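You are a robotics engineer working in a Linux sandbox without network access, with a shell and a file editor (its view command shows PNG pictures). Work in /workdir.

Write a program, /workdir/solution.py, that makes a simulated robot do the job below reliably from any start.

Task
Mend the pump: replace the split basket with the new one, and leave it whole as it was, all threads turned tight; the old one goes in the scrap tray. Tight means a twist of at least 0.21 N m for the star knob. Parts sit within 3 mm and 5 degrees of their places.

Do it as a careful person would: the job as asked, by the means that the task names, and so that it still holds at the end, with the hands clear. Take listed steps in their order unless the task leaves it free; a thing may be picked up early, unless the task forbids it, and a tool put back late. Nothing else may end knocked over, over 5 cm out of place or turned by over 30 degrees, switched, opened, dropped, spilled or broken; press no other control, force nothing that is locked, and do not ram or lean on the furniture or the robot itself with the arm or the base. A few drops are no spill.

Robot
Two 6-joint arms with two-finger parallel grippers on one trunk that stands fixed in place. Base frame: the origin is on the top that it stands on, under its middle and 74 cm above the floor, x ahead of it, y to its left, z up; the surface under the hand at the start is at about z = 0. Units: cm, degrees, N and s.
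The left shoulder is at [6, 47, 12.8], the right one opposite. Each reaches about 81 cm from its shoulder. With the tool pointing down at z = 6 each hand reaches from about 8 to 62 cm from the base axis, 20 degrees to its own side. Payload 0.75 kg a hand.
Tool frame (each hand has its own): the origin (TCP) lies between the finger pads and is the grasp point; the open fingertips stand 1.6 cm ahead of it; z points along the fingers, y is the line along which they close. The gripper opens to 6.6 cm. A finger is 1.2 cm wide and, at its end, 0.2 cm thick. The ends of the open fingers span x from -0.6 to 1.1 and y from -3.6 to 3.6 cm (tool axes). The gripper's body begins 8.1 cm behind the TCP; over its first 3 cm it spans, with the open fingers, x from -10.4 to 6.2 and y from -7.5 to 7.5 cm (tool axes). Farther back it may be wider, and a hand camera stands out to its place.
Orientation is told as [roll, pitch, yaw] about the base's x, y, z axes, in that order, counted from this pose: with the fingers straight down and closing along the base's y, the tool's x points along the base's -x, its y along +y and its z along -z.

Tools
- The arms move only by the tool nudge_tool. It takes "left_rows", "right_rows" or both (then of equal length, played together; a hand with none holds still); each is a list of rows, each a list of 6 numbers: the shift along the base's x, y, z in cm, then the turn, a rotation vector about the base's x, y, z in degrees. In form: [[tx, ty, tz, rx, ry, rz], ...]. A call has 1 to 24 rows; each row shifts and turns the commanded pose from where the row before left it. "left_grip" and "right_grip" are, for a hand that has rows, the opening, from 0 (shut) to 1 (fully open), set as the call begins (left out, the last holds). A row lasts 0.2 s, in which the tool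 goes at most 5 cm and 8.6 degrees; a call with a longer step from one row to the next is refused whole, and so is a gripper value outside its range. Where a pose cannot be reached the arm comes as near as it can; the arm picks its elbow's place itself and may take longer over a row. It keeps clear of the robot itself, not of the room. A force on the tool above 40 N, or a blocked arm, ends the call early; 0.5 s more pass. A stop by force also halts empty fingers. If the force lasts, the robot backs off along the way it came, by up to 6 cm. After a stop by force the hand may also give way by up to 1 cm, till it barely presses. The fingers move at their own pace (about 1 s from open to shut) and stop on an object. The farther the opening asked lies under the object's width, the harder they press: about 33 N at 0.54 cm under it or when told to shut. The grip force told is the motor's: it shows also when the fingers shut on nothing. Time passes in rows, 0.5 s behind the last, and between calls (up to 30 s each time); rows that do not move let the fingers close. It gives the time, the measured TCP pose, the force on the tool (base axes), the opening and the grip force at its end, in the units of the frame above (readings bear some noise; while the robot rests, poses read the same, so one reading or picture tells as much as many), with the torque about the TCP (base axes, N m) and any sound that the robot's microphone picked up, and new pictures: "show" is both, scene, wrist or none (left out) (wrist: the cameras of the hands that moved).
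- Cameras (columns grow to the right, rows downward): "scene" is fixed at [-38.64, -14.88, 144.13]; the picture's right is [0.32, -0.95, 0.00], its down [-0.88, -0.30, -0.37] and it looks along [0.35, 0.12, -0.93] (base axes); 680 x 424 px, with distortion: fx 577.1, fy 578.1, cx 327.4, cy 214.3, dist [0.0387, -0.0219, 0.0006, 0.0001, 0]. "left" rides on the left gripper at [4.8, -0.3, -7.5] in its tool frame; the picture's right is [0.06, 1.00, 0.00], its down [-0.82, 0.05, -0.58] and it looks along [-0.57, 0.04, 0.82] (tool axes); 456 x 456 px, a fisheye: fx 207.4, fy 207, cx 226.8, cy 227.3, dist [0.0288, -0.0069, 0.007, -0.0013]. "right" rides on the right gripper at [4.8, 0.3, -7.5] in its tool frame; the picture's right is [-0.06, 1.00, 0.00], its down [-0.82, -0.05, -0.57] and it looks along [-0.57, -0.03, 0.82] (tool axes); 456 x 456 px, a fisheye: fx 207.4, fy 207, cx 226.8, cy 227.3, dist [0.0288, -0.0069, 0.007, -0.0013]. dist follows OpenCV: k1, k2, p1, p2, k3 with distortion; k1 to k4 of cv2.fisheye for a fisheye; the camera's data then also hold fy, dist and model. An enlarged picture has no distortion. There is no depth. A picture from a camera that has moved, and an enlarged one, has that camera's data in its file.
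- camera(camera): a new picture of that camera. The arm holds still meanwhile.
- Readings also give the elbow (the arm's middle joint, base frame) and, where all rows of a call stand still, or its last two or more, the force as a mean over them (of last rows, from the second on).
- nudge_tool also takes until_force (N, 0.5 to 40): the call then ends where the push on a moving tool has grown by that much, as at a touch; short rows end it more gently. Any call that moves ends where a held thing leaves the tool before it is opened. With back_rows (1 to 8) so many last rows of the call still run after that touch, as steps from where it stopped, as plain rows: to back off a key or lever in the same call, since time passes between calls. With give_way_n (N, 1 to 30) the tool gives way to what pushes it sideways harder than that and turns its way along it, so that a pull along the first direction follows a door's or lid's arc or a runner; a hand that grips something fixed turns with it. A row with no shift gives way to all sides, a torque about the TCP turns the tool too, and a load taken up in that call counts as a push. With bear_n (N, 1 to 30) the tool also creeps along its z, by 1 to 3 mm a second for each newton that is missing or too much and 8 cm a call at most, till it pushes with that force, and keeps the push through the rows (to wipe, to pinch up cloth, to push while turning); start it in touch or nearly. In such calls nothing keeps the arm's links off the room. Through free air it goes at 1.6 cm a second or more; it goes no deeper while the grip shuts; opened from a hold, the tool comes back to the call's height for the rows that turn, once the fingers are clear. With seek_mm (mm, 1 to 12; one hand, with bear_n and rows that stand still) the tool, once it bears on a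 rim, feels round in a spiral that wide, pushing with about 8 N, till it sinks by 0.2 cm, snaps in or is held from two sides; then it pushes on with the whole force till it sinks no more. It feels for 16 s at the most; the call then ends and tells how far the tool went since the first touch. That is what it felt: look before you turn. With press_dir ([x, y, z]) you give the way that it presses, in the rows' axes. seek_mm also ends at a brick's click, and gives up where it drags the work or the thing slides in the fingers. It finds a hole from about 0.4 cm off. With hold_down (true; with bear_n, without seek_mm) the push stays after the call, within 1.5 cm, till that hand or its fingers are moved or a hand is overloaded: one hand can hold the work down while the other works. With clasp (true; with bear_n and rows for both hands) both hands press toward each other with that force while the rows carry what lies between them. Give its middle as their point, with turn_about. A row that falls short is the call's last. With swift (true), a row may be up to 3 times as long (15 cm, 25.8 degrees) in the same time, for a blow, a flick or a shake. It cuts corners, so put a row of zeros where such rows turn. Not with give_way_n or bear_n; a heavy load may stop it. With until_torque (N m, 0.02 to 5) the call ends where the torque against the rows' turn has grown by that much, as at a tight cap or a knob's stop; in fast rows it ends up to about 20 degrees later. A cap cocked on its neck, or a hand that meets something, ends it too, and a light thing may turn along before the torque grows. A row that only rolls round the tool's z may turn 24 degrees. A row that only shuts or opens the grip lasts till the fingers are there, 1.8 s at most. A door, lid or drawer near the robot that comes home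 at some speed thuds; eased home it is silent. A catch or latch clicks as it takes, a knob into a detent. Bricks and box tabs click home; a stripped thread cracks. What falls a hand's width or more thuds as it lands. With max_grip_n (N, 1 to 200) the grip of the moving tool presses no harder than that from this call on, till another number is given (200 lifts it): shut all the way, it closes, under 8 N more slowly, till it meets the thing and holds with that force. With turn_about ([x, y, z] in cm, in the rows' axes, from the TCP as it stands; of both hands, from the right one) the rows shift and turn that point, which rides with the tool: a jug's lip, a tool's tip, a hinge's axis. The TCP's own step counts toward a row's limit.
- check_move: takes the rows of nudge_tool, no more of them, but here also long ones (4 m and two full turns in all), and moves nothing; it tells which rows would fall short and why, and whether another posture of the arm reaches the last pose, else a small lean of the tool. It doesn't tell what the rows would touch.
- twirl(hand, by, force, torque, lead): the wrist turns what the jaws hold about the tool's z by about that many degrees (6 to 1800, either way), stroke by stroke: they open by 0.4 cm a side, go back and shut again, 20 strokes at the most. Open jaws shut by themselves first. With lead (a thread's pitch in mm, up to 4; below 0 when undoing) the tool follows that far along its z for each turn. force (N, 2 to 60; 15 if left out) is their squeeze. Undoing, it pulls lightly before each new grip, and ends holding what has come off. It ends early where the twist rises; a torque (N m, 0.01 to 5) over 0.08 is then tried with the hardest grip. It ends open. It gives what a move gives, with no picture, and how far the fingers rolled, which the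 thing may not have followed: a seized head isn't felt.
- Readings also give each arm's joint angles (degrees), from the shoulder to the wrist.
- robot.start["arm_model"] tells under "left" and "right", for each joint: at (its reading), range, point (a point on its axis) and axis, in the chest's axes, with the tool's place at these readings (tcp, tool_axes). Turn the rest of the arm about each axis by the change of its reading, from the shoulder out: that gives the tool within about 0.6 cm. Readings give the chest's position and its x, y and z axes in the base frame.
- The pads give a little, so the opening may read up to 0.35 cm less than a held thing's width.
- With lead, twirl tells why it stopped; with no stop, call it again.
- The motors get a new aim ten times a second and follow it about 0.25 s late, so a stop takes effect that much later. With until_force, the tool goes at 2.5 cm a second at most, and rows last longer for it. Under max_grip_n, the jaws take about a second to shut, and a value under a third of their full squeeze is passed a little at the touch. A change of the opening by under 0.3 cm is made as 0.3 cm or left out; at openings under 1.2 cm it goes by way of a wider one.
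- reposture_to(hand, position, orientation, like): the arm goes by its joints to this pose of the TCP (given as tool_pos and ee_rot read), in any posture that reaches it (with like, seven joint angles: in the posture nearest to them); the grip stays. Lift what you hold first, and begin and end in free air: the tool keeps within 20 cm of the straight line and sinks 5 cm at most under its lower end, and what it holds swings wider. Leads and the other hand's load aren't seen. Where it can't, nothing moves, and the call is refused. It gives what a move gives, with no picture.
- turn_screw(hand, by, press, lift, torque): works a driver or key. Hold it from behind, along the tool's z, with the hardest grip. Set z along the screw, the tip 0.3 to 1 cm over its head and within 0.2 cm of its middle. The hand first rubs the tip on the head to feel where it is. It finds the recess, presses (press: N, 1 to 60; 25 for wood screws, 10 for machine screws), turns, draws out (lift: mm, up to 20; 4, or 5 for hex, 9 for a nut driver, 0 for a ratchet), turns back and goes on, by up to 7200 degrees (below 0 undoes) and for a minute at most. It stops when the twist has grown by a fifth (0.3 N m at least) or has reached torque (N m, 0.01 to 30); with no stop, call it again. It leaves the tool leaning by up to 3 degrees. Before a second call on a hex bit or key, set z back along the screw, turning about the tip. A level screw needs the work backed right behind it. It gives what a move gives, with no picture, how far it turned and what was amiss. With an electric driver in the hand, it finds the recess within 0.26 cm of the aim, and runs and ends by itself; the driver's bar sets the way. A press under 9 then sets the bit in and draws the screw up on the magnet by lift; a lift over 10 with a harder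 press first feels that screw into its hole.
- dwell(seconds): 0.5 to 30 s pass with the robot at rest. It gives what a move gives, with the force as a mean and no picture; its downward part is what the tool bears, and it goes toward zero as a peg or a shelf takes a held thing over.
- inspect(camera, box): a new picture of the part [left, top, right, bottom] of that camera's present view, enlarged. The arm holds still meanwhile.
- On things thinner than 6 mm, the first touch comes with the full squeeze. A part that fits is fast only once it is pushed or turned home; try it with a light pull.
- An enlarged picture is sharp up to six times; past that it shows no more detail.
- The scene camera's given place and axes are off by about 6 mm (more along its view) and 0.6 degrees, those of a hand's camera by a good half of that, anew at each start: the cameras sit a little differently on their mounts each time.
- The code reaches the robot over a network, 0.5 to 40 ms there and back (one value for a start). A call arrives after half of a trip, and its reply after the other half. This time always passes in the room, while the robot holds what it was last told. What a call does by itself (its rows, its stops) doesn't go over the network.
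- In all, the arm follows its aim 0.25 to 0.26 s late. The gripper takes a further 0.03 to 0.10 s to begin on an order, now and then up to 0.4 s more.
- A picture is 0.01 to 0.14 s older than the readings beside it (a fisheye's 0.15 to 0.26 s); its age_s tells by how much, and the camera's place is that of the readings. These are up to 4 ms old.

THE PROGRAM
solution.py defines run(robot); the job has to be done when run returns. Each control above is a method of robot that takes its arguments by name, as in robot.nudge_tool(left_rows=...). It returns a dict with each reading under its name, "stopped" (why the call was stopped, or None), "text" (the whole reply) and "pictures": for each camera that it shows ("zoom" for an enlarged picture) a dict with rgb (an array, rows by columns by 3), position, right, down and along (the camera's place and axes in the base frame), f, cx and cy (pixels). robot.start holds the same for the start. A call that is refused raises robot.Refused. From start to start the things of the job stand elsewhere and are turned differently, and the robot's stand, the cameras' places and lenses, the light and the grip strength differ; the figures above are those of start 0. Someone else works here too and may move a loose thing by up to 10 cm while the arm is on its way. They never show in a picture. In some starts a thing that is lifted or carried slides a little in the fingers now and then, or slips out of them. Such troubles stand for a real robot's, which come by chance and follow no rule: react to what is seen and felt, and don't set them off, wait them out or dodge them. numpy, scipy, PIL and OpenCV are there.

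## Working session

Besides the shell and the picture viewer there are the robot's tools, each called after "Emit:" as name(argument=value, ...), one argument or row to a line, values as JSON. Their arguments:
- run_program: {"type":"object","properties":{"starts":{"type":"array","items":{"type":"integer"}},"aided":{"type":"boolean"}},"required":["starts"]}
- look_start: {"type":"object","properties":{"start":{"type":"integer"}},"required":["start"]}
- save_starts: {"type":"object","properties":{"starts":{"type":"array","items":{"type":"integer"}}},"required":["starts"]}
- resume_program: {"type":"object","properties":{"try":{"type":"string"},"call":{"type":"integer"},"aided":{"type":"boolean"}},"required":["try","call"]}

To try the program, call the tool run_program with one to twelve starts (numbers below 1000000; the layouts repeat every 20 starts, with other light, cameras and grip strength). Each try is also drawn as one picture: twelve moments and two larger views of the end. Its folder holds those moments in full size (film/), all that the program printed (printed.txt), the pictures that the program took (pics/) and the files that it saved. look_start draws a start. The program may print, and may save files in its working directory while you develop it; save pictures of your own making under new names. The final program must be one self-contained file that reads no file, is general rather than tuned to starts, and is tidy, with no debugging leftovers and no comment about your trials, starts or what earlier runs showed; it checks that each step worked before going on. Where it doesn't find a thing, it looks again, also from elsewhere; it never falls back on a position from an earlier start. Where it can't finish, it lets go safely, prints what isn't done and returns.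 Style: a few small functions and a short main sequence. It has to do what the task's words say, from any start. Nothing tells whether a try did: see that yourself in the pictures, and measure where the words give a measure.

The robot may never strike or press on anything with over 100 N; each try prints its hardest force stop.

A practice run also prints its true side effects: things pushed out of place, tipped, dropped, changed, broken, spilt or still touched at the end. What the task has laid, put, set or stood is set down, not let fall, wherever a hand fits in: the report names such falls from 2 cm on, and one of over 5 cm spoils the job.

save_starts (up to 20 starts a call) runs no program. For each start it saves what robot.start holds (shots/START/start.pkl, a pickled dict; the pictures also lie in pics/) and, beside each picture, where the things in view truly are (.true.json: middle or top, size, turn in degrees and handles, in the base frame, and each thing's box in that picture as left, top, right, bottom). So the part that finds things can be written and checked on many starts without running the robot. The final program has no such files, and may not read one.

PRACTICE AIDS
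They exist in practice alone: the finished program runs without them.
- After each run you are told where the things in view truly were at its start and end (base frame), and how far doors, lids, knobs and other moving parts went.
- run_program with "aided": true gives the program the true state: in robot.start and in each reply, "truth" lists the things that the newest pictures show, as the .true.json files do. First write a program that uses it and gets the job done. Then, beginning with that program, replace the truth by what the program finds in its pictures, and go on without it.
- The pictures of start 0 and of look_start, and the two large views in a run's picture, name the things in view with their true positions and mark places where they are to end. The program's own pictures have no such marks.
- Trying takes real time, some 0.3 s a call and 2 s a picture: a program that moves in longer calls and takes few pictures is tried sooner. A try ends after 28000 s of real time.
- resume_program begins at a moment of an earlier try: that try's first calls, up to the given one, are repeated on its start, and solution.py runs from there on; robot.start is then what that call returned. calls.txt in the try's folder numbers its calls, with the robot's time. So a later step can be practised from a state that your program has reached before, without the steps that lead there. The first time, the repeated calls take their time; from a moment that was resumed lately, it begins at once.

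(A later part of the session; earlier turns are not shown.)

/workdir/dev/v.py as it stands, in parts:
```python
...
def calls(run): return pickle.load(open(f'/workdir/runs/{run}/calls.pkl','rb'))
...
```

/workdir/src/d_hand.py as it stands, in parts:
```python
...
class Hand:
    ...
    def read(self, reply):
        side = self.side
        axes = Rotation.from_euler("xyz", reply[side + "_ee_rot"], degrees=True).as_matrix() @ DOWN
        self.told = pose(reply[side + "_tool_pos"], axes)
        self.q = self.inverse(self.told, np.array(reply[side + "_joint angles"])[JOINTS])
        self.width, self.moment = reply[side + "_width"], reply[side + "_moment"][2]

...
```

```bash
cd /workdir; cat dev/v.py dev/sub.py build.py dev/x1.py; ls runs/023_start0; head -c 5000 runs/023_start0/log.txt
```

```text
import sys, pickle, glob, subprocess
from PIL import Image
subprocess.run([sys.executable,'/workdir/build.py','out=/workdir/dev/cur.py'],capture_output=True)
exec(open('/workdir/dev/cur.py').read())
def pics(run): return pickle.load(open(f'/workdir/runs/{run}/pics.pkl','rb'))
def calls(run): return pickle.load(open(f'/workdir/runs/{run}/calls.pkl','rb'))
def sheet(ims,cols,out='/workdir/pics/m.png',labels=None):
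    ims=[np.ascontiguousarray(i) for i in ims]
    h=max(i.shape[0] for i in ims); w=max(i.shape[1] for i in ims); W=np.zeros((h*((len(ims)+cols-1)//cols),w*cols,3),np.uint8)
    for k,i in enumerate(ims):
        if labels: cv2.putText(i,str(labels[k]),(3,14),0,0.5,(255,255,0),1)
        W[k//cols*h:k//cols*h+i.shape[0],k%cols*w:k%cols*w+i.shape[1]]=i
    Image.fromarray(W).save(out)
def draw(p,fits=None,scale=1,box=None):
    im=cv2.resize(p['pic']['rgb'],None,fx=scale,fy=scale,interpolation=cv2.INTER_CUBIC)
    for f in (p['fits'] if fits is None else fits):
        for u,g in zip(f.get('uv',[]),f.get('good',[])):
            cv2.circle(im,tuple(np.round(((u+.5)*scale-.5)*16).astype(int)),12,(0,255,0) if g else (255,0,255),-1,cv2.LINE_AA,4)
    if box: im=im[int(box[1]*scale):int(box[3]*scale),int(box[0]*scale):int(box[2]*scale)]
    return im
def state(p):
    b=revive(p['state'],None); D['bench']=b; h=b.hands[p['side']=='right']; return b,h,View(p['pic'])
if __name__=='__main__' and sys.argv[0].endswith('v.py'):
    # v.py cols scale box|- run:n,n,n ...
    cols,scale=int(sys.argv[1]),float(sys.argv[2]); bx=None if sys.argv[3]=='-' else [int(x) for x in sys.argv[3].split(',')]
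    ims=[];lab=[]
    for a in sys.argv[4:]:
        r,ns=a.split(':'); P=pics(r)
        for n in ns.split(','):
            raw=n.endswith('r'); p=P[int(n.rstrip('r'))]; F=p['fits'] if len(p['fits'])<4 else [max(p['fits'],key=lambda f:f['share'])]
            ims.append(draw(p,[] if raw else F,scale,bx)); lab.append(f"{r[-7:]}:{n} "+' '.join('%.2f'%f['share'] for f in F))
    sheet(ims,cols,labels=lab)
def sub(p,*pairs):
    p='/workdir/src/'+p; s=open(p).read()
    for a,b in pairs:
        assert s.count(a)==1,(p,a,s.count(a)); s=s.replace(a,b)
    open(p,'w').write(s)
def func(p,name,text,method=False):
    import re
    p='/workdir/src/'+p; s=open(p).read(); ind='    ' if method else ''
    a=s.index('\n'+ind+'def '+name+'(')+1
    m=re.search(r'\n\n    def |\n\n\n' if method else r'\n\n\n',s[a:]); b=a+m.start() if m else len(s)-1
    s=s[:a]+text.strip('\n')+s[b:] if text else s[:a-(1 if method else 2)]+s[b+1:]
    open(p,'w').write(s)
import sys,glob,re
args=dict(a.split('=') if '=' in a else (a,1) for a in sys.argv[1:])
s=''.join(open(f).read() for f in sorted(glob.glob('/workdir/src/[a-y]_*.py')))
if 'final' in args:
    s=''.join(l for l in s.splitlines(True) if not l.rstrip().endswith('# dev'))
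else:
    z=open('/workdir/src/z_dev.py').read()
    if 'resume' in args:
        r,k=args['resume'].split(':'); z=z.replace('RESUME = None',f'RESUME = ({r!r},{k})')
        import pickle; print('call',pickle.load(open(f'/workdir/runs/{r}/ck{k}.pkl','rb'))[0])
    if 'stop' in args: z=z.replace('STOP = None','STOP = '+args['stop'])
    s+=z
    if 'extra' in args: s+=open(args['extra']).read()
open(args.get('out','/workdir/solution.py'),'w').write(s); compile(s,'solution.py','exec'); print(len(s.splitlines()),'lines')
def _steps(bench):
    def test():
        hand=bench.hands[0]; calibrate(bench,bench.use(hand)); part=bench.knobs[0]
        take(bench,hand,part)
        yaw=gap(hand.pump()@part.seat,handy(bench,hand,part,hand.pump()@part.seat,hand.grip,60,100))[5]
        tool=lambda h,d=(0,0): hand.pump()@level(*d)@raised(spun(part.seat,yaw),h)@inv(hand.grip)
        hand.travel(tool(4.7))
        for k,d in enumerate([(0,0),(.15,0),(0,.15),(-.15,0),(0,-.15),(.2,.2),(-.25,.1),(.1,-.3),(0,0),(.1,0),(0,.1),(-.1,0),(0,-.1)]):
            hand.settle(tool(1.5,d)); see_load(bench,hand,look_at_pump(bench,hand)); hand.settle(tool(1.5,d),0.06)
            a=hand.sink(tool(0.5,d)); t=D['t']; txt=''
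            if a>0.35:
                if k<8:
                    r=hand.nudge([STILL],bear_n=8,seek_mm=4); txt=' | '.join(l for l in r['text'].split('\n') if not l.startswith(('left_','right_','chest','time')))
                else:
                    hand.roll(-90,10); txt='roll %.2f'%step(tool(.5),hand.tool())[2]; hand.roll(90,10)
            say('TRIAL',d,'above %.2f'%a,'dt %.1f'%(D['t']-t),step(tool(0.5),hand.tool()),CALLS[-1][2]['left_contact_force'],txt[:300]); true_state()
            hand.shift(1.5)
    yield 'test',test
calls.pkl
calls.txt
ck0.pkl
ck1.pkl
ck2.pkl
ck3.pkl
ck4.pkl
ck5.pkl
ck6.pkl
ck7.pkl
film
film.png
log.txt
pics
pics.pkl
printed.txt
solution.py
   0   0.0 === STEP 0 find the things
   2   2.9 calibrate left
   2   2.9   find_pump left
  12  14.0     see_pump -> True q0.89 pic2 tool (8.02 12.84 28.13 y2 t1.1)
  15  17.9   see_pump -> True q0.94 pic3 tool (4.69 10.55 26.35 y2 t1.2)
  18  21.2   see_pump -> True q0.93 pic4 tool (0.13 6.68 24.44 y0 t0.2)
  21  25.6   see_pump -> True q0.94 pic5 tool (0.12 6.98 24.36 y50 t0.2)
  24  32.1   see_pump -> True q0.89 pic6 tool (0.25 6.92 24.23 y-70 t0.6)
  26  36.9 calibrate right
  26  36.9   find_pump right
  29  40.1     see_pump -> True q0.84 pic7 tool (3.68 -23.61 33.25 y5 t2.9)
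  32  44.1   see_pump -> True q0.91 pic8 tool (2.71 -16.86 29.71 y2 t1.8)
  35  47.5   see_pump -> True q0.96 pic9 tool (0.13 -6.58 24.35 y-0 t0.4)
  38  51.9   see_pump -> True q0.92 pic10 tool (0.55 -6.72 24.27 y-50 t0.3)
  41  58.1   see_pump -> True q0.93 pic11 tool (0.14 -6.51 24.07 y70 t0.4)
  41  58.1 find scrap tray
  45  63.8   measure right scrap tray -> (9.67 -25.47 0.29 y-95 t0.4) 0.95 pic12 d [ 0.27 -0.33  0.29 -0.22 -0.31 -4.76]
  45  63.8   measure right scrap tray -> (9.67 -25.47 0.29 y85 t0.4) 0.95 pic12 d [-0.39  0.15  0.29  0.18  0.31 25.22]
  45  63.8    TRUE new basket [4.8, 16.5, 4.0] foot 0.0 yaw -175.0 tilt 0; strainer lid [16.0, -1.0, 14.4] foot 11.8 yaw -90.0 tilt 0; star knob [16.0, 5.8, 15.1] foot 13.3 yaw -90.0 tilt 0; star knob [16.0, -7.8, 15.1] foot 13.3 yaw -90.0 tilt 0; scrap tray [10.4, -25.5, 1.4] foot 0.0 yaw -95.0 tilt 0; pool pump [26.4, -1.0, 7.3] foot 0.0 yaw -90.0 tilt 0
  45  63.8 find new basket
  50  70.4   measure left new basket -> (4.66 16.53 0.13 y-6 t0.0) 0.98 pic13 d [ 0.26  0.13  0.13  0.03  0.01 -5.73]
  50  70.4 fingers ['1.00', '1.00']
  50  70.4 errors [ 0.04  0.11 -0.08 -0.22  0.69  1.92 -0.31 -0.17 -0.27  0.07 -0.03 -0.09 15.78 -0.97  0.  ] [ 0.02  0.63 -0.33  0.45  2.87 -5.52  0.15 -0.29 -0.52 -0.02  0.23  0.57 15.02 -0.78  0.58]
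  50  70.4 === STEP 1 take off the left star knob
  50  70.4 free_place left left star knob
  53  72.0   handy -> (12.40 27.20 0.00 y-60 t0.0) 
  53  72.0 transfer left left star knob
  53  72.0   take left left star knob
  53  72.0     approach left left star knob (-0.00 0.00 3.80 y0 t0.0)
  54  72.0       handy -> (15.78 5.83 13.30 y-180 t0.0) 
  58  80.4       see_pump -> True q0.88 pic15 tool (-0.11 6.76 20.80 y180 t0.4)
  58  80.4       measure left left star knob -> (15.75 5.78 13.29 y-179 t0.1) 0.82 pic15 d [ 0.02  0.01 -0.01  0.05 -0.02  0.79]
  60  82.3     settle ->  e [ 0.16  0.08 -0.06  0.11 -0.    0.64]
  65  85.9     settle ->  e [ 0.06 -0.03 -0.04  0.01  0.01 -0.07]
  66  87.0     close_on ->  w 2.81 (0.02 6.77 17.09 y-179 t0.1)
  66  87.0     unscrew left left star knob (15.77 5.79 17.10 y-179 t0.0)
  67  89.1       roll ->  by 180 q6 75 M -0.11
  68  89.8       shift -> 0.00 
  69  90.5       shift -> -0.00 
  71  94.4       roll ->  by -180 q6 -104 M 0.04
  73  95.9       settle ->  e [-0.   -0.   -0.07  0.01  0.41 -0.04]
  74  97.0       close_on ->  w 2.81 (0.03 6.80 17.04 y-179 t0.2)
  74  97.0          TRUE star knob [16.0, 5.8, 15.1] foot 13.3 yaw 90.0 tilt 0
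  75  99.1       roll ->  by 180 q6 75 M -0.12
  76  99.8       shift -> -0.00 
  77 100.5       shift -> 0.00 
  79 104.4       roll ->  by -180 q6 -104 M 0.08
  81 105.9       settle ->  e [ 0.02  0.02 -0.16  0.31 -0.    0.1 ]
  82 107.0       close_on ->  w 2.81 (-0.02 6.78 17.06 y-179 t0.1)
  82 107.0          TRUE star knob [16.0, 5.8, 15.2] foot 13.4 yaw -90.0 tilt 0
  83 109.1       roll ->  by 180 q6 75 M -0.11
  84 109.8       shift -> 0.01 
  85 110.5       shift -> -0.01 
  87 114.4       roll ->  by -180 q6 -103 M 0.07
  90 116.6       settle ->  e [ 0.02  0.08  0.03 -0.1  -0.3   0.23]
  91 117.5       close_on ->  w 2.81 (0.01 6.78 17.33 y-179 t0.4)
  91 117.5          TRUE star knob [16.0, 5.8, 15.3] foot 13.4 yaw 91.0 tilt 0
  92 119.7       roll ->  by 180 q6 76 M -0.13
  93 120.4       shift -> 0.00 
  94 121.2       shift -> -0.01 
  96 125.0       roll ->  by -180 q6 -103 M 0.06
  99 127.2       settle ->  e [ 0.03  0.07  0.09  0.2  -0.1   0.17]
 100 128.3       close_on ->  w 2.81 (0.01 6.79 17.54 y-179 t0.1)
 100 128.3          TRUE star knob [16.0, 5.8, 15.3] foot 13.5 yaw -89.0 tilt 0
 101 130.4       roll ->  by 180 q6 76 M -0.13
 102 131.2       shift -> 0.00 
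 103 131.9       shift -> -0.01 
 105 136.2       roll ->  by -180 q6 -103 M 0.10
 105 136.2       settle ->  e [-0.08 -0.03  0.18 -0.5  -0.21  0.44]
 106 137.3       close_on ->  w 2.81 (-0.10 6.79 17.47 y-178 t0.4)
 106 137.3          TRUE star knob [16.0, 5.8, 15.3] foot 13.5 yaw 91.0 tilt 0
 107 139.4       roll ->  by 180 q6 76 M -0.08
 108 140.1       shift -> 0.01 
 109 140.8       shift -> -0.01 
 111 144.1       roll ->  by -180 q6 -103 M 0.12
 114 146.3       settle ->  e [ 0.03  0.13 -0.01  0.21 -0.11  0.17]
 115 147.4       close_on ->  w 2.81 (0.04 6.79 17.50 y-178 t0.3)
 115 147.4          TRUE star knob [16.0, 5.8, 15.4] foot 13.6 yaw -89.0 tilt 0
 116 149.6       roll ->
```

```bash
cd /workdir; for s in 0 2 3 4 5 6 7 8 10 11; do echo "#### $s"; grep -nE "FAILED|!!|check:" runs/023_start$s/log.txt | grep -v "stopped.*torque" | cut -c1-220 | head -20; done
```

```text
#### 0
125: 169 212.0     !! stopped stopped in row 1 (left hand): the force on the tool passed its limit at 40 N (the readings are from after the stop); the commanded pose is now the measured one
126: 169 212.0     FAILED sink the left hand was stopped: stopped in row 1 (left hand): the force on the tool passed its limit at 40 N (the readings are from after the stop); the commanded pose is now the measured one
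127: 169 212.0     FAILED stand the left hand was stopped: stopped in row 1 (left hand): the force on the tool passed its limit at 40 N (the readings are from after the stop); the commanded pose is now the measured one
400: 454 526.9       FAILED handy the left hand cannot get at the left star knob's place
401: 454 526.9       FAILED approach the left hand cannot get at the left star knob's place
402: 454 526.9     FAILED take the left hand cannot get at the left star knob's place
405: 456 529.2       FAILED handy the left hand cannot get at the left star knob's place
406: 456 529.2       FAILED approach the left hand cannot get at the left star knob's place
407: 456 529.2     FAILED take the left hand cannot get at the left star knob's place
410: 458 530.7       FAILED handy the left hand cannot get at the left star knob's place
411: 458 530.7       FAILED approach the left hand cannot get at the left star knob's place
412: 458 530.7     FAILED take the left hand cannot get at the left star knob's place
415: 460 532.2       FAILED handy the left hand cannot get at the left star knob's place
416: 460 532.2       FAILED approach the left hand cannot get at the left star knob's place
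417: 460 532.2     FAILED take the left hand cannot get at the left star knob's place
420: 462 533.6       FAILED handy the left hand cannot get at the left star knob's place
421: 462 533.6       FAILED approach the left hand cannot get at the left star knob's place
422: 462 533.6     FAILED take the left hand cannot get at the left star knob's place
423: 464 535.1   FAILED transfer the left star knob could not be moved
#### 2
11:  39  66.1     FAILED find_pump the right hand cannot find the pump
12:  39  66.1   FAILED calibrate the right hand cannot find the pump
#### 3
132: 170 219.2     !! stopped stopped in row 1 (left hand): the force on the tool passed its limit at 40 N (the readings are from after the stop); the commanded pose is now the measured one
133: 170 219.2     FAILED sink the left hand was stopped: stopped in row 1 (left hand): the force on the tool passed its limit at 40 N (the readings are from after the stop); the commanded pose is now the measured one
134: 170 219.2     FAILED stand the left hand was stopped: stopped in row 1 (left hand): the force on the tool passed its limit at 40 N (the readings are from after the stop); the commanded pose is now the measured one
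#### 4
291: 361 455.4         FAILED find the split basket is not to be found
292: 361 455.4       FAILED approach the split basket is not to be found
293: 361 455.4     FAILED take the split basket is not to be found
426: 486 585.8       !! stopped stopped in row 1 (left hand): it sank and bears again, or is held from two sides; the commanded pose is now the measured one
#### 5
194: 230 276.1       FAILED settle the right hand is held up
195: 230 276.1       FAILED unscrew the right hand is held up
196: 230 276.1     FAILED take the right hand is held up
270: 319 389.3   FAILED free_place there is no room for the lid
#### 6
#### 7
149: 190 244.7     FAILED settle the right hand is held up
150: 190 244.7     FAILED take the right hand is held up
255: 315 384.4     !! stopped stopped in row 1 (right hand): the force on the tool passed its limit at 40 N (the readings are from after the stop); the commanded pose is now the measured one
256: 315 384.4     FAILED sink the right hand was stopped: stopped in row 1 (right hand): the force on the tool passed its limit at 40 N (the readings are from after the stop); the commanded pose is now the measured one
257: 315 384.4     FAILED stand the right hand was stopped: stopped in row 1 (right hand): the force on the tool passed its limit at 40 N (the readings are from after the stop); the commanded pose is now the measured one
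432: 480 575.0       !! stopped stopped in row 1 (left hand): it sank and bears again, or is held from two sides; the commanded pose is now the measured one
438: 486 580.5       !! heard: thud
439: 486 580.5       FAILED close_on the fingers did not close on the left star knob
440: 486 580.5       FAILED screw_on the fingers did not close on the left star knob
441: 486 580.5     FAILED install the fingers did not close on the left star knob
462: 515 633.1       !! left hand out of reach, approached as far as the arm can: row 7 (row 7: the arm is stretched; short by 0.6 cm and 0.0 degrees)
487: 545 687.8       FAILED approach the left star knob does not stay in sight
488: 545 687.8     FAILED take the left star knob does not stay in sight
491: 547 690.0       FAILED handy the left hand cannot get at the left star knob's place
492: 547 690.0       FAILED approach the left hand cannot get at the left star knob's place
493: 547 690.0     FAILED take the left hand cannot get at the left star knob's place
496: 549 691.5       FAILED handy the left hand cannot get at the left star knob's place
497: 549 691.5       FAILED approach the left hand cannot get at the left star knob's place
498: 549 691.5     FAILED take the left hand cannot get at the left star knob's place
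501: 551 692.9       FAILED handy the left hand cannot get at the left star knob's place
#### 8
347: 386 461.5       FAILED lower_into_seat the new basket does not go into its seat
348: 386 461.5     FAILED install the new basket does not go into its seat
361: 399 472.2       FAILED settle the left hand is held up
362: 399 472.2       FAILED lower_into_seat the left hand is held up
363: 399 472.2     FAILED install the left hand is held up
385: 417 486.1       FAILED lower_into_seat the new basket does not go into its seat
386: 417 486.1     FAILED install the new basket does not go into its seat
399: 430 496.6       FAILED settle the left hand is held up
400: 430 496.6       FAILED lower_into_seat the left hand is held up
401: 430 496.6     FAILED install the left hand is held up
459: 482 548.9       FAILED lower_into_seat the lid does not go into its seat
460: 482 548.9     FAILED install the lid does not go into its seat
#### 10
#### 11
```

```bash
cd /workdir; sed -n 108,135p runs/023_start0/log.txt | cut -c1-230; echo; sed -n 115,145p runs/023_start3/log.txt | cut -c1-230; echo; sed -n 135,160p runs/023_start7/log.txt| cut -c1-230;  sed -n 240,270p runs/023_start7/log.txt| cut -c1-230
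```

```text
 150 191.0       shift -> 0.00 
 151 191.7       shift -> -0.02 
 153 195.1       roll ->  by -180 q6 -103 M 0.05
 155 196.6       settle ->  e [ 0.06 -0.05 -0.14 -0.09  0.1  -0.19]
 156 197.5       close_on ->  w 2.82 (0.05 6.80 17.43 y-179 t0.2)
 156 197.5          TRUE star knob [16.0, 5.8, 15.7] foot 13.8 yaw 90.0 tilt 0
 157 199.6       roll ->  by 180 q6 76 M -0.09
 158 200.3       shift -> 0.50 
 159 201.1     shift -> 2.67 
 161 202.7     measure left left star knob -> (15.75 5.31 21.35 y1 t1.3) 0.80 pic16 d [ 0.02  0.    0.16  0.03  1.4  -0.27]
 161 202.7     see_load -> True off [-0.11  0.   -0.16 -0.03  1.4   0.27]
 161 202.7        TRUE star knob [16.0, 5.4, 23.2] foot 21.4 yaw -90.0 tilt 0
 161 202.7   stand left (12.40 27.20 0.00 y-60 t0.0)
 164 207.8     measure left left star knob -> (12.27 27.52 5.03 y-61 t0.3) 0.77 pic17 d [ 0.02  0.    0.01  0.16 -0.55 -0.29]
 164 207.8     see_load -> True off [-0.09 -0.01 -0.16 -0.18  0.86  0.56]
 164 207.8        TRUE star knob [12.5, 27.6, 6.8] foot 5.0 yaw -151.0 tilt 0
 165 208.9     settle ->  e [ 0.01  0.04 -0.04 -0.06 -0.29 -0.02]
 169 212.0     !! stopped stopped in row 1 (left hand): the force on the tool passed its limit at 40 N (the readings are from after the stop); the commanded pose is now the measured one
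 169 212.0     FAILED sink the left hand was stopped: stopped in row 1 (left hand): the force on the tool passed its limit at 40 N (the readings are from after the stop); the commanded pose is now the measured one
 169 212.0     FAILED stand the left hand was stopped: stopped in row 1 (left hand): the force on the tool passed its limit at 40 N (the readings are from after the stop); the commanded pose is now the measured one
 170 214.3   stand left (12.40 27.20 0.00 y-60 t0.0)
 172 217.0     measure left left star knob -> (12.01 27.82 5.21 y-60 t1.1) 0.75 pic18 d [-0.06  0.01  0.12 -0.01  0.58 -0.06]
 172 217.0     see_load -> True off [-0.07 -0.   -0.29 -0.17  1.44  0.62]
 172 217.0        TRUE star knob [12.3, 27.8, 7.0] foot 5.2 yaw -150.0 tilt 1
 173 218.0     settle ->  e [ 0.17  0.04 -0.1   0.03  0.14 -0.09]
 177 220.9     shift -> 0.03 
 177 220.9     sink -> 0.24 e [-0.05 -0.09  0.27 -0.28  0.08 -0.11] F [-0.3, 3.7, -3.0]
 177 220.9        TRUE star knob [12.6, 27.2, 1.8] foot 0.0 yaw -150.0 tilt 0

 152 196.6       shift -> 0.01 
 153 197.3       shift -> 0.00 
 155 201.2       roll ->  by -180 q6 -121 M 0.10
 156 201.9       settle ->  e [-0.03 -0.1   0.17 -0.17 -0.14 -0.64]
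 157 203.1       close_on ->  w 2.82 (0.03 6.77 17.99 y177 t0.1)
 157 203.1          TRUE star knob [26.0, 10.8, 15.7] foot 13.9 yaw -93.0 tilt 0
 158 205.2       roll ->  by 180 q6 56 M -0.09
 159 205.9       shift -> 0.39 
 160 206.6     shift -> 3.24 
 162 208.1     measure left left star knob -> (26.25 9.76 20.72 y-5 t1.7) 0.68 pic14 d [ 0.01 -0.01 -0.29 -0.04 -0.26  0.01]
 162 208.1     see_load -> True off [ 0.01 -0.01  0.29  0.04 -0.26 -0.01]
 162 208.1        TRUE star knob [26.2, 10.4, 22.5] foot 20.6 yaw 86.0 tilt 2
 162 208.1   stand left (10.00 24.00 0.00 y-90 t0.0)
 165 214.8     measure left left star knob -> (9.91 24.22 4.80 y-90 t0.1) 0.82 pic15 d [ 0.05  0.01 -0.08 -0.04 -0.22  0.07]
 165 214.8     see_load -> True off [-0.02  0.    0.38  0.09 -0.48 -0.08]
 165 214.8        TRUE star knob [9.7, 24.6, 6.6] foot 4.8 yaw 1.0 tilt 1
 166 215.9     settle ->  e [ 0.    0.06  0.01  0.41 -0.01  0.09]
 170 219.2     !! stopped stopped in row 1 (left hand): the force on the tool passed its limit at 40 N (the readings are from after the stop); the commanded pose is now the measured one
 170 219.2     FAILED sink the left hand was stopped: stopped in row 1 (left hand): the force on the tool passed its limit at 40 N (the readings are from after the stop); the commanded pose is now the measured one
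 170 219.2     FAILED stand the left hand was stopped: stopped in row 1 (left hand): the force on the tool passed its limit at 40 N (the readings are from after the stop); the commanded pose is now the measured one
 171 221.3   stand left (10.00 24.00 0.00 y-90 t0.0)
 173 224.0     measure left left star knob -> (9.92 24.68 4.97 y-89 t0.7) 0.88 pic16 d [ 0.02  0.   -0.01 -0.01 -0.24  0.05]
 173 224.0     see_load -> True off [-0.03  0.01  0.39  0.09 -0.72 -0.13]
 173 224.0        TRUE star knob [9.7, 25.1, 6.8] foot 4.9 yaw 1.0 tilt 1
 174 225.1     settle ->  e [-0.09  0.01  0.2  -0.23 -0.1  -0.16]
 179 228.7     shift -> 0.01 
 179 228.7     sink -> 0.24 e [-0.1  -0.26  0.25 -0.62 -0.18 -0.45] F [0.6, 3.6, -1.6]
 179 228.7        TRUE star knob [9.7, 24.1, 1.8] foot 0.0 yaw 0.0 tilt 0
 180 230.7     let_go ->  
 180 230.7        TRUE star knob [9.7, 24.0, 1.8] foot 0.0 yaw 0.0 tilt 0
 181 231.6     shift -> 4.58 

 173 224.0     let_go ->  
 173 224.0        TRUE star knob [3.2, 18.5, 1.8] foot 0.0 yaw -89.0 tilt 0
 174 224.9     shift -> 4.43 
 175 225.6     measure left left star knob -> (1.96 17.74 -0.08 y-180 t0.4) 0.77 pic19 d [ 0.09  0.04  0.01 -0.11  0.08  0.48]
 175 225.6 === STEP 2 take off the right star knob
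 179 235.0 free_place right right star knob
 183 238.2   handy -> (10.00 -24.00 0.00 y90 t0.0) 
 183 238.2 transfer right right star knob
 183 238.2   take right right star knob
 183 238.2     approach right right star knob (-0.00 0.00 3.80 y0 t0.0)
 184 238.2       handy -> (16.97 -3.26 13.30 y-1 t0.0) 
 187 242.1       see_pump -> True q0.96 pic21 tool (-0.05 -6.76 20.81 y-0 t0.5)
 187 242.1       measure right right star knob -> (17.00 -3.24 13.26 y-1 t0.0) 0.88 pic21 d [ 0.02  0.01 -0.04  0.03 -0.02 -0.85]
 188 243.2     settle ->  e [-0.   -0.05  0.15 -0.38  0.05  0.15]
 190 244.7     FAILED settle the right hand is held up
 190 244.7     FAILED take the right hand is held up
 192 246.6   take right right star knob
 192 246.6     approach right right star knob (-0.00 0.00 3.80 y0 t0.0)
 193 246.6       handy -> (16.98 -3.25 13.30 y-1 t0.0) 
 195 248.2       see_pump -> True q0.96 pic22 tool (0.04 -6.73 20.74 y-0 t0.4)
 195 248.2       measure right right star knob -> (16.99 -3.24 13.27 y-1 t0.0) 0.89 pic22 d [ 0.01  0.   -0.03  0.02 -0.03 -0.52]
 196 249.4     settle ->  e [ 0.14 -0.13  0.14 -0.2  -0.17  0.21]
 201 253.1     settle ->  e [-0.03 -0.06 -0.14  0.05  0.13 -0.29]
 202 254.2     close_on ->  w 2.80 (-0.07 -6.86 16.91 y-1 t0.4)
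 202 254.2     unscrew right right star knob (16.98 -3.24 17.10 y-1 t0.0)
 203 256.4       roll ->  by 180 q6 -103 M -0.09
 299 365.9       roll ->  by -180 q6 80 M 0.09
 301 367.4       settle ->  e [ 0.12  0.02  0.21  0.12 -0.24 -0.3 ]
 302 368.5       close_on ->  w 2.80 (0.15 -6.84 17.79 y-5 t0.3)
 302 368.5          TRUE star knob [16.0, -2.8, 15.7] foot 13.9 yaw -95.0 tilt 0
 303 370.6       roll ->  by 180 q6 -98 M -0.07
 304 371.4       shift -> 0.76 
 305 372.1     shift -> 3.11 
 307 373.6     measure right right star knob -> (17.68 -2.90 20.67 y174 t1.4) 0.66 pic23 d [-0.17 -0.03 -0.21 -0.11  1.15  0.06]
 307 373.6     see_load -> True off [ 0.1  -0.02  0.21  0.11  1.15 -0.06]
 307 373.6        TRUE star knob [16.6, -2.5, 22.6] foot 20.8 yaw 85.0 tilt 0
 307 373.6   stand right (10.00 -24.00 0.00 y90 t0.0)
 310 380.1     measure right right star knob -> (9.86 -24.40 4.89 y90 t0.3) 0.77 pic24 d [ 0.1   0.03 -0.03 -0.03 -1.06 -0.09]
 310 380.1     see_load -> True off [0.06 0.01 0.25 0.14 0.1  0.04]
 310 380.1        TRUE star knob [9.2, -24.1, 6.8] foot 5.0 yaw 1.0 tilt 0
 311 381.2     settle ->  e [-0.03 -0.   -0.01 -0.02  0.16  0.15]
 315 384.4     !! stopped stopped in row 1 (right hand): the force on the tool passed its limit at 40 N (the readings are from after the stop); the commanded pose is now the measured one
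 315 384.4     FAILED sink the right hand was stopped: stopped in row 1 (right hand): the force on the tool passed its limit at 40 N (the readings are from after the stop); the commanded pose is now the measured one
 315 384.4     FAILED stand the right hand was stopped: stopped in row 1 (right hand): the force on the tool passed its limit at 40 N (the readings are from after the stop); the commanded pose is now the measured one
 316 386.6   stand right (10.00 -24.00 0.00 y90 t0.0)
 318 389.2     measure right right star knob -> (9.88 -24.45 4.65 y90 t1.4) 0.78 pic25 d [-0.08  0.01 -0.28  0.02  0.89  0.06]
 318 389.2     see_load -> True off [ 0.09  0.01  0.53  0.12  0.99 -0.02]
 318 389.2        TRUE star knob [9.3, -24.1, 6.5] foot 4.6 yaw 0.0 tilt 3
 319 390.2     settle ->  e [ 0.02 -0.06  0.23 -0.19 -0.26 -0.13]
 324 393.9     shift -> 0.02 
 324 393.9     sink -> 0.23 e [ 0.03  0.37  0.25  0.91 -0.11  0.31] F [0.9, -4.7, -0.3]
 324 393.9        TRUE star knob [9.4, -23.2, 1.8] foot 0.0 yaw 1.0 tilt 1
 325 394.8     let_go ->  
 325 394.8        TRUE star knob [9.4, -23.3, 1.8] foot 0.0 yaw 1.0 tilt 0
 326 395.7     shift -> 4.72 
 327 396.4     measure right right star knob -> (10.06 -23.49 -0.16 y90 t1.3) 0.91 pic26 d [ 0.07 -0.03 -0.11  0.12 -0.38 -0.15]
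 327 396.4 === STEP 3 take off the lid
```

```bash
cd /workdir; cat > dev/c.py <<'E'
import sys,pickle,numpy as np
np.set_printoptions(precision=2,suppress=True,linewidth=220)
run,side,a,b=sys.argv[1],sys.argv[2],int(sys.argv[3]),int(sys.argv[4])
C=pickle.load(open(f'/workdir/runs/{run}/calls.pkl','rb'))
base=int(open(f'/workdir/runs/{run}/log.txt').read().split()[0])
for i in range(a,b+1):
    n,kw,r=C[i-1-base]
    if n=='check_move': continue
    rows=np.array(kw.get(side+'_rows',[[0]*6]))
    print(i,'%.1f'%r['time_s'],len(rows),rows.sum(0),{k:(round(v,2) if isinstance(v,float) else v) for k,v in kw.items() if 'rows' not in k} or '','P',r[side+'_tool_pos'],'R',r[side+'_ee_rot'],'F',r[side+'_contact_force'],'M',r[side+'_moment'],'w',r[side+'_width'],'STOP' if r['stopped'] else '')
    if len(sys.argv)>5:
        for t in r.get('truth',[]):
            if sys.argv[5] in t['name']: print('      ',t['name'],t['centre'],t['foot_top_z'],t['yaw'],t['tilt'])
E
python3 dev/c.py 023_start0 left 164 181; sed -n 135,146p runs/023_start0/log.txt | cut -c1-200; python3 dev/c.py 023_start7 right 187 202
```

```text
164 207.8 1 [0. 0. 0. 0. 0. 0.] {'show': 'wrist'} P [12.27, 27.35, 8.71] R [-0.5, -1.2, -61.7] F [1.0, 0.2, 2.7] M [0.12, 0.06, -0.1] w 2.82 
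165 208.9 2 [ 0.13 -0.31 -3.83 -0.23 -0.22  0.53]  P [12.41, 27.08, 4.84] R [-0.2, -1.7, -61.2] F [0.9, -0.7, 2.0] M [0.04, 0.01, -0.08] w 2.82 
166 209.6 1 [ 0.01 -0.03 -0.5  -0.01  0.5   0.03]  P [12.3, 26.98, 4.34] R [-0.5, -1.4, -61.0] F [0.5, -0.1, 2.4] M [0.15, -0.04, 0.08] w 2.82 
167 210.3 1 [ 0.18  0.09 -0.5   0.02 -0.36 -0.37]  P [12.38, 27.06, 3.82] R [-0.6, -1.8, -61.5] F [-1.4, -1.5, 3.9] M [0.06, 0.03, 0.1] w 2.82 
168 211.0 1 [-0.15  0.08 -0.59  0.54  0.05  0.47]  P [12.4, 27.07, 3.64] R [-0.2, -1.9, -61.2] F [-2.3, 11.3, 27.5] M [0.07, 0.26, -0.15] w 2.82 
169 212.0 1 [-0.02 -0.03 -0.47  0.18  0.59 -0.07]  P [12.46, 27.06, 3.53] R [-0.2, -1.7, -61.2] F [0.8, 0.0, -1.0] M [-0.19, 0.02, -0.04] w 2.81 STOP
170 214.3 9 [-0.08  0.02 21.46 -0.9  -0.09 -0.39]  P [12.58, 27.05, 24.44] R [-0.1, -1.7, -61.7] F [0.2, 0.6, -4.2] M [-0.03, -0.05, 0.03] w 2.81 
171 216.3 7 [ -0.38   0.54 -16.58   1.69   0.91   0.95]  P [12.08, 27.53, 8.86] R [-0.4, -1.0, -60.7] F [1.6, -0.8, 3.5] M [0.09, 0.06, -0.1] w 2.81 
172 217.0 1 [0. 0. 0. 0. 0. 0.] {'show': 'wrist'} P [12.04, 27.58, 8.77] R [-0.4, -1.0, -60.7] F [2.0, 0.0, 2.5] M [0.13, 0.06, -0.07] w 2.81 
173 218.0 2 [ 0.6  -0.49 -4.01 -0.87 -0.78 -0.66]  P [12.58, 27.05, 4.66] R [-0.5, -2.0, -61.2] F [-0.9, -1.2, 3.1] M [0.09, -0.02, 0.1] w 2.81 
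174 218.8 1 [-0.32 -0.08 -0.5  -0.04 -0.12  0.14]  P [12.33, 26.98, 4.15] R [-0.2, -2.5, -61.2] F [0.7, 0.0, 3.7] M [0.1, 0.05, -0.06] w 2.81 
175 219.5 1 [ 0.11  0.17 -0.57  0.36  0.64  0.25]  P [12.31, 27.2, 3.58] R [-0.5, -1.7, -61.2] F [-0.7, -0.6, 2.3] M [-0.01, -0.06, 0.07] w 2.81 
176 220.2 1 [-0.02 -0.08 -0.58 -0.03 -0.43 -0.07]  P [12.38, 27.13, 3.5] R [-0.5, -1.8, -61.2] F [-4.4, 10.4, 33.6] M [0.54, 0.1, -0.03] w 2.81 
177 220.9 1 [ 0.22 -0.69  1.08 -1.68 -0.54 -0.  ]  P [12.36, 26.92, 3.53] R [-0.6, -2.3, -61.2] F [-0.3, 3.7, -3.0] M [0.1, 0.02, -0.07] w 2.81 
178 222.1 1 [0. 0. 0. 0. 0. 0.] {'left_grip': 0.76} P [12.39, 26.85, 3.6] R [-0.6, -2.4, -61.2] F [-0.4, 2.4, -2.7] M [-0.04, 0.04, -0.08] w 5.01 
179 223.0 2 [-0.01  0.01  5.   -0.01  0.02 -0.03]  P [12.39, 26.81, 8.15] R [-0.6, -2.2, -61.2] F [0.5, -0.1, -4.5] M [-0.05, -0.02, 0.0] w 5.01 
180 223.7 1 [0. 0. 0. 0. 0. 0.] {'show': 'wrist'} P [12.38, 26.81, 8.21] R [-0.6, -2.2, -61.2] F [-0.3, 0.1, -4.6] M [-0.11, 0.02, 0.0] w 5.01 
181 225.8 7 [-0.02  0.03 16.34 -0.01  0.02 -0.1 ]  P [12.5, 26.35, 24.95] R [-0.7, -2.7, -61.3] F [-0.5, 3.5, -5.3] M [-0.05, 0.02, -0.08] w 5.01 
 177 220.9        TRUE star knob [12.6, 27.2, 1.8] foot 0.0 yaw -150.0 tilt 0
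 178 222.1     let_go ->  
 178 222.1        TRUE star knob [12.6, 27.1, 1.8] foot 0.0 yaw -150.0 tilt 0
 179 223.0     shift -> 4.55 
 180 223.7     measure left left star knob -> (12.37 27.00 -0.13 y-60 t0.4) 0.91 pic19 d [ 0.09 -0.02 -0.1  -0.15  0.08  0.59]
 180 223.7 === STEP 2 take off the right star knob
 183 229.2 free_place right right star knob
 187 232.6   handy -> (26.00 -24.00 0.00 y60 t0.0) 
 187 232.6 transfer right right star knob
 187 232.6   take right right star knob
 187 232.6     approach right right star knob (-0.00 0.00 3.80 y0 t0.0)
 188 232.6       handy -> (15.09 -7.58 13.30 y1 t0.0) 
187 242.1 1 [0. 0. 0. 0. 0. 0.] {'show': 'wrist'} P [15.63, -3.13, 21.09] R [0.3, 3.6, 0.2] F [2.1, 12.2, 3.0] M [-0.16, -0.04, 0.02] w 5.01 
188 243.2 1 [ 0.05 -0.03 -1.51  0.44 -0.04 -1.48]  P [15.68, -3.21, 19.73] R [0.4, 3.6, -0.6] F [2.4, 12.2, 2.1] M [-0.07, -0.03, 0.09] w 5.01 
189 243.9 1 [ 0.01  0.06 -2.35  0.36 -0.05 -0.46]  P [15.71, -3.37, 17.44] R [1.2, 3.6, -1.3] F [1.7, 11.6, 0.3] M [-0.1, -0.04, 0.06] w 5.01 
190 244.7 1 [-0.11  0.57  0.1  -0.21 -0.3   0.62]  P [15.81, -3.12, 18.17] R [1.8, 3.4, -1.2] F [-2.6, -8.4, -3.4] M [0.1, -0.02, 0.01] w 5.01 
191 245.4 1 [0. 0. 0. 0. 0. 0.] {'right_grip': 0.76} P [15.82, -3.1, 18.19] R [1.8, 3.4, -1.2] F [-1.7, -9.6, -3.2] M [0.13, 0.07, -0.02] w 5.01 
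192 246.6 3 [ 0.   -0.04  6.59  0.01 -0.06  0.83]  P [15.91, -2.95, 24.85] R [1.5, 3.2, -0.4] F [-2.8, -10.9, -5.5] M [0.09, -0.01, 0.07] w 5.01 
194 247.5 2 [-0.4  -0.56 -3.15 -0.31  0.4   1.03] {'right_grip': 0.76} P [15.73, -3.1, 21.11] R [0.6, 3.9, -0.1] F [3.5, 12.5, 3.3] M [-0.14, -0.05, -0.07] w 5.01 
195 248.2 1 [0. 0. 0. 0. 0. 0.] {'show': 'wrist'} P [15.72, -3.09, 21.05] R [0.6, 3.9, -0.1] F [3.5, 12.3, 3.3] M [-0.12, 0.0, -0.1] w 5.01 
196 249.4 1 [ 0.07 -0.09 -1.46  0.07 -0.63 -0.91]  P [15.82, -3.28, 19.73] R [0.6, 3.4, -0.3] F [3.2, 12.3, 2.8] M [-0.08, 0.07, 0.04] w 5.01 
197 250.1 1 [-0.22  0.23 -3.09 -0.71  0.71 -0.53]  P [15.56, -3.19, 17.3] R [1.0, 3.4, -0.8] F [1.2, 4.2, 2.0] M [-0.07, -0.07, 0.09] w 5.01 
198 250.8 1 [ 0.41  0.27  0.6   0.5  -0.01  0.25]  P [15.56, -3.09, 17.81] R [0.8, 3.4, -0.7] F [-2.3, -9.5, -2.5] M [0.07, -0.08, 0.02] w 5.01 
199 251.6 1 [ 0.06 -0.34 -0.91 -0.73  0.34 -0.1 ]  P [15.51, -3.19, 16.98] R [0.8, 3.8, -0.6] F [0.5, 6.3, 6.0] M [-0.02, -0.06, -0.07] w 4.98 
200 252.4 1 [ 0.35  0.29  0.91  0.56 -0.7  -0.51]  P [15.75, -3.2, 17.62] R [0.6, 3.4, -0.6] F [-2.7, -7.8, -2.9] M [0.12, 0.01, 0.07] w 5.01 
201 253.1 1 [-0.24 -0.2  -0.71 -0.46  0.65 -0.24]  P [15.66, -3.2, 17.26] R [0.8, 3.7, -1.1] F [0.3, 4.0, 2.0] M [-0.13, -0.01, 0.09] w 5.01 
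202 254.2 1 [0. 0. 0. 0. 0. 0.] {'right_grip': 0.0} P [15.62, -3.2, 17.22] R [0.8, 4.0, -1.2] F [1.0, 3.7, 3.8] M [-0.2, 0.15, 0.13] w 2.8 
```

```bash
cd /workdir; python3 - <<'E'
import pickle
for run in ['023_start0']:
    C=pickle.load(open(f'runs/{run}/calls.pkl','rb')); last=None
    for i,(n,kw,r) in enumerate(C):
        for t in r.get('truth',[]) or []:
            if t['name']=='star knob' and t['centre'][1]>15 and t['centre'][2]<3:
                k=(t['centre'],t['tilt'])
                if k!=last: print(i+1,r.get('time_s'),k); last=k
E
sed -n 300,400p runs/023_start0/log.txt | cut -c1-200
```

```text
166 209.6 ([12.5, 27.2, 2.5], 1)
167 210.3 ([12.6, 27.3, 2.0], 1)
168 211.0 ([12.6, 27.3, 1.8], 0)
169 212.0 ([12.7, 27.3, 1.8], 0)
173 218.0 ([12.8, 27.3, 2.9], 0)
174 218.8 ([12.6, 27.2, 2.4], 1)
175 219.5 ([12.5, 27.5, 1.9], 0)
176 220.2 ([12.6, 27.4, 1.8], 0)
177 220.9 ([12.6, 27.2, 1.8], 0)
178 222.1 ([12.6, 27.1, 1.8], 0)
449 520.0 ([14.1, 29.7, 2.2], 89)
450 520.8 ([14.2, 35.4, 1.5], 90)
 367 433.3     measure right scrap tray -> (9.49 -25.33 0.07 y-95 t0.2) 0.93 pic34 d [-0.12 -0.19 -0.23  0.02  0.24 -0.15]
 367 433.3     stand right (9.67 -25.47 0.40 y75 t0.0)
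 369 434.8       measure right split basket -> (9.69 -25.54 5.56 y75 t0.3) 0.83 pic35 d [-0.02 -0.    0.03 -0.05  0.35 -0.04]
 369 434.8       see_load -> True off [-0.05  0.01 -0.3   0.19 -0.71  0.04]
 369 434.8          TRUE split basket [10.6, -25.7, 9.4] foot 5.4 yaw -90.0 tilt 0
 370 435.9       settle ->  e [-0.13  0.06  0.16  0.49  0.15  0.11]
 375 439.6       shift -> 0.02 
 375 439.6       sink -> 0.40 e [ 0.08  0.14  0.42  0.55  0.02 -0.02] F [0.8, 2.8, -0.1]
 375 439.6          TRUE split basket [10.7, -25.5, 4.4] foot 0.4 yaw -91.0 tilt 0
 376 440.7       let_go ->  
 376 440.7          TRUE split basket [10.8, -25.5, 4.4] foot 0.4 yaw -91.0 tilt 0
 377 441.6       shift -> 4.66 
 378 442.3       measure right split basket -> (9.90 -25.28 0.54 y75 t0.8) 0.92 pic36 d [ 0.02 -0.15  0.02 -0.52 -0.22  0.33]
 378 442.3 === STEP 5 fit the new basket
 381 447.7 transfer left new basket
 381 447.7   take left new basket
 381 447.7     approach left new basket (0.63 0.00 7.17 y0 t5.0)
 382 447.7       handy -> (4.66 16.53 0.13 y-96 t0.0) 
 385 453.8       measure left new basket -> (4.59 16.46 0.11 y-96 t0.1) 0.93 pic37 d [ 0.08 -0.06 -0.02  0.06 -0.1  -0.  ]
 386 454.8     settle ->  e [-0.17  0.   -0.04 -0.04  0.48  0.04]
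 387 455.5     settle ->  e [-0.04 -0.02  0.16  0.15 -0.35 -0.19]
 388 456.6     close_on ->  w 1.64 (-11.13 17.49 7.36 y-96 t4.9)
 388 456.6        TRUE new basket [4.9, 16.5, 4.0] foot 0.0 yaw -175.0 tilt 0
 389 457.6     shift -> 3.14 
 391 460.0     measure left new basket -> (4.59 15.87 17.15 y-96 t0.3) 0.84 pic38 d [ 0.04 -0.03 -0.09 -0.18  0.01  0.  ]
 391 460.0     see_load -> True off [-0.04 -0.01  0.1   0.18  0.01 -0.02]
 391 460.0        TRUE new basket [4.8, 15.9, 21.1] foot 17.0 yaw -175.0 tilt 0
 391 460.0   install left
 391 460.0     lower_into_seat left
 392 460.0       handy -> (15.77 -1.01 6.70 y-75 t0.0) 
 395 463.6       see_pump -> True q0.94 pic39 tool (-0.27 -0.12 24.51 y-75 t4.8)
 395 463.6       measure left new basket -> (15.52 -1.19 17.21 y-75 t0.3) 0.84 pic39 d [ 0.01  0.01 -0.01  0.02 -0.46  0.01]
 395 463.6       see_load -> True off [ 0.01 -0.01  0.1   0.16 -0.45 -0.03]
 395 463.6          TRUE new basket [15.8, -1.2, 21.2] foot 17.1 yaw -154.0 tilt 0
 398 466.2       settle ->  e [ 0.05 -0.06  0.03 -0.04 -0.16 -0.04]
 399 466.9       see_pump -> True q0.98 pic40 tool (0.05 -0.02 20.79 y-75 t4.6)
 399 466.9       measure left new basket -> (15.83 -1.10 13.50 y-75 t0.2) 0.87 pic40 d [-0.    0.01  0.01  0.05  0.04 -0.14]
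 399 466.9       see_load -> True off [ 0.01 -0.01  0.09  0.12 -0.41  0.12]
 399 466.9          TRUE new basket [16.1, -1.1, 17.4] foot 13.4 yaw -154.0 tilt 0
 402 469.4       settle ->  e [-0.05 -0.05  0.08 -0.15  0.11  0.08]
 403 470.2       see_pump -> True q0.95 pic41 tool (-0.02 -0.10 15.57 y-75 t4.8)
 403 470.2       measure left new basket -> (15.71 -1.24 8.29 y-75 t0.4) 0.86 pic41 d [ 0.   -0.01  0.   -0.13  0.01 -0.1 ]
 403 470.2       see_load -> True off [ 0.   -0.    0.09  0.26 -0.4   0.21]
 403 470.2          TRUE new basket [16.0, -1.2, 12.2] foot 8.2 yaw -154.0 tilt 0
 404 471.3       settle ->  e [ 0.01 -0.06 -0.02 -0.2   0.06 -0.13]
 409 475.0       shift -> 0.01 
 409 475.0       sink -> 0.07 e [ 0.07  0.1   0.09  0.11  0.04 -0.12] F [-0.1, 4.1, -4.3]
 409 475.0          TRUE new basket [16.1, -0.9, 10.7] foot 6.7 yaw -154.0 tilt 0
 410 475.9     let_go ->  
 411 476.8     shift -> 4.91 
 411 476.8     check_seat left new basket
 412 477.6       see_pump -> True q0.97 pic42 tool (0.24 -0.09 19.21 y-75 t4.7)
 412 477.6       measure left new basket -> (15.90 -1.09 6.72 y-75 t0.7) 0.88 pic42 d [ 0.01  0.13  0.02  0.28 -0.68  0.3 ]
 412 477.6 === STEP 6 fit the lid
 415 483.3 transfer right lid
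 415 483.3   take right lid
 415 483.3     approach right lid (-0.00 0.00 5.35 y0 t0.0)
 416 483.3       handy -> (27.78 -37.30 -0.07 y30 t0.0) 
 419 487.5       measure right lid -> (27.80 -37.29 -0.08 y30 t0.2) 0.94 pic43 d [ 0.02  0.   -0.01  0.01  0.25 -0.11]
 420 488.4     settle ->  e [ 0.18  0.    0.1  -0.16  0.14 -0.36]
 421 489.2     settle ->  e [-0.02  0.04 -0.06  0.22  0.09  0.32]
 422 490.3     close_on ->  w 1.33 (12.51 -36.51 5.10 y30 t0.4)
 422 490.3        TRUE strainer lid [28.7, -37.4, 2.6] foot 0.0 yaw -60.0 tilt 0
 423 491.2     shift -> 3.09 
 425 493.9     measure right lid -> (28.09 -37.21 19.64 y31 t0.7) 0.95 pic44 d [-0.09 -0.04  0.16 -0.23  0.91 -0.09]
 425 493.9     see_load -> True off [ 0.   -0.02 -0.16  0.23  0.91  0.09]
 425 493.9        TRUE strainer lid [28.9, -37.3, 22.3] foot 19.6 yaw -60.0 tilt 0
 425 493.9   install right
 425 493.9     lower_into_seat right
 426 493.9       handy -> (15.00 -0.80 11.80 y0 t0.0) 
 429 499.3       see_pump -> True q0.96 pic45 tool (-0.18 0.26 21.41 y0 t1.0)
 429 499.3       measure right lid -> (14.83 -0.63 16.22 y0 t0.8) 0.96 pic45 d [ 0.01  0.01  0.   -0.06 -0.46 -0.01]
 429 499.3       see_load -> True off [ 0.04 -0.01 -0.16  0.29  0.44  0.1 ]
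 429 499.3          TRUE strainer lid [15.8, -0.8, 18.8] foot 16.1 yaw -90.0 tilt 1
 433 502.4       settle ->  e [-0.01  0.06 -0.06 -0.07 -0.2   0.34]
 434 503.1       see_pump -> True q0.87 pic46 tool (0.05 0.07 19.31 y0 t0.7)
 434 503.1       measure right lid -> (15.02 -0.76 14.12 y1 t0.3) 1.00 pic46 d [-0.    0.    0.   -0.02 -0.04 -0.01]
 434 503.1       see_load -> True off [ 0.05 -0.01 -0.16  0.31  0.4   0.12]
 434 503.1          TRUE strainer lid [16.1, -0.9, 16.7] foot 14.1 yaw -90.0 tilt 0
 434 503.1       settle ->  e [ 0.01  0.06 -0.03 -0.06 -0.27  0.33]
 440 507.7       shift -> -0.03 
 440 507.7       sink -> 0.09 e [ 0.02 -0.06  0.06  0.25 -0.11 -0.1 ] F [1.5, 3.2, -4.2]
 440 507.7          TRUE strainer lid [16.1, -1.1, 14.4] foot 11.8 yaw -90.0 tilt 0
 441 508.6     let_go ->  
 441 508.6        TRUE strainer lid [16.0, -1.1, 14.4] foot 11.8 yaw -90.0 tilt 0
 442 509.6     shift -> 5.34 
 442 509.6     check_seat right lid
 443 510.3       see_pump -> True q0.92 pic47 tool (-0.03 -0.08 22.46 y-0 t1.0)
 443 510.3       measure right lid -> (15.02 -0.85 11.83 y0 t0.1) 0.87 pic47 d [ 0.01 -0.03  0.03 -0.07 -0.09 -0.24]
 443 510.3 === STEP 7 fit the left star knob
 446 516.0 transfer left left star knob
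 446 516.0   take left left star knob
 446 516.0     approach left left star knob (-0.00 0.00 3.80 y0 t0.0)
 447 516.0       handy -> (12.37 27.00 -0.13 y-60 t0.0) 
 450 520.8       measure left left star knob -> (12.30 26.92 -0.13 y-59 t0.0) 0.00 pic48 d [ 0.03 -0.1  -0.    0.02  0.01  0.23]
 450 520.8       find left star knob
 454 526.9         measure left left star knob -> (27.02 -24.39 0.04 y-92 t0.1) 0.99 pic49 d [ 0.39  0.21  0.04  0.05 -0.05 -2.1 ]
 454 526.9         measure left left star knob -> (27.01 -24.44 -0.01 y-59 t0.1) 1.00 pic49 d [ 0.48 -0.04 -0.01  0.01 -0.05  0.64]
 454 526.9         measure left left star knob -> (14.60 35.09 0.03 y-87 t0.1) 0.64 pic49 d [-0.29  0.2   0.03 -0.02 -0.05  2.38]
 454 526.9          TRUE star knob [14.2, 35.4, 1.5] foot -0.7 yaw 121.0 tilt 90
 454 526.9       FAILED handy the left hand cannot get at the left star knob's place
```

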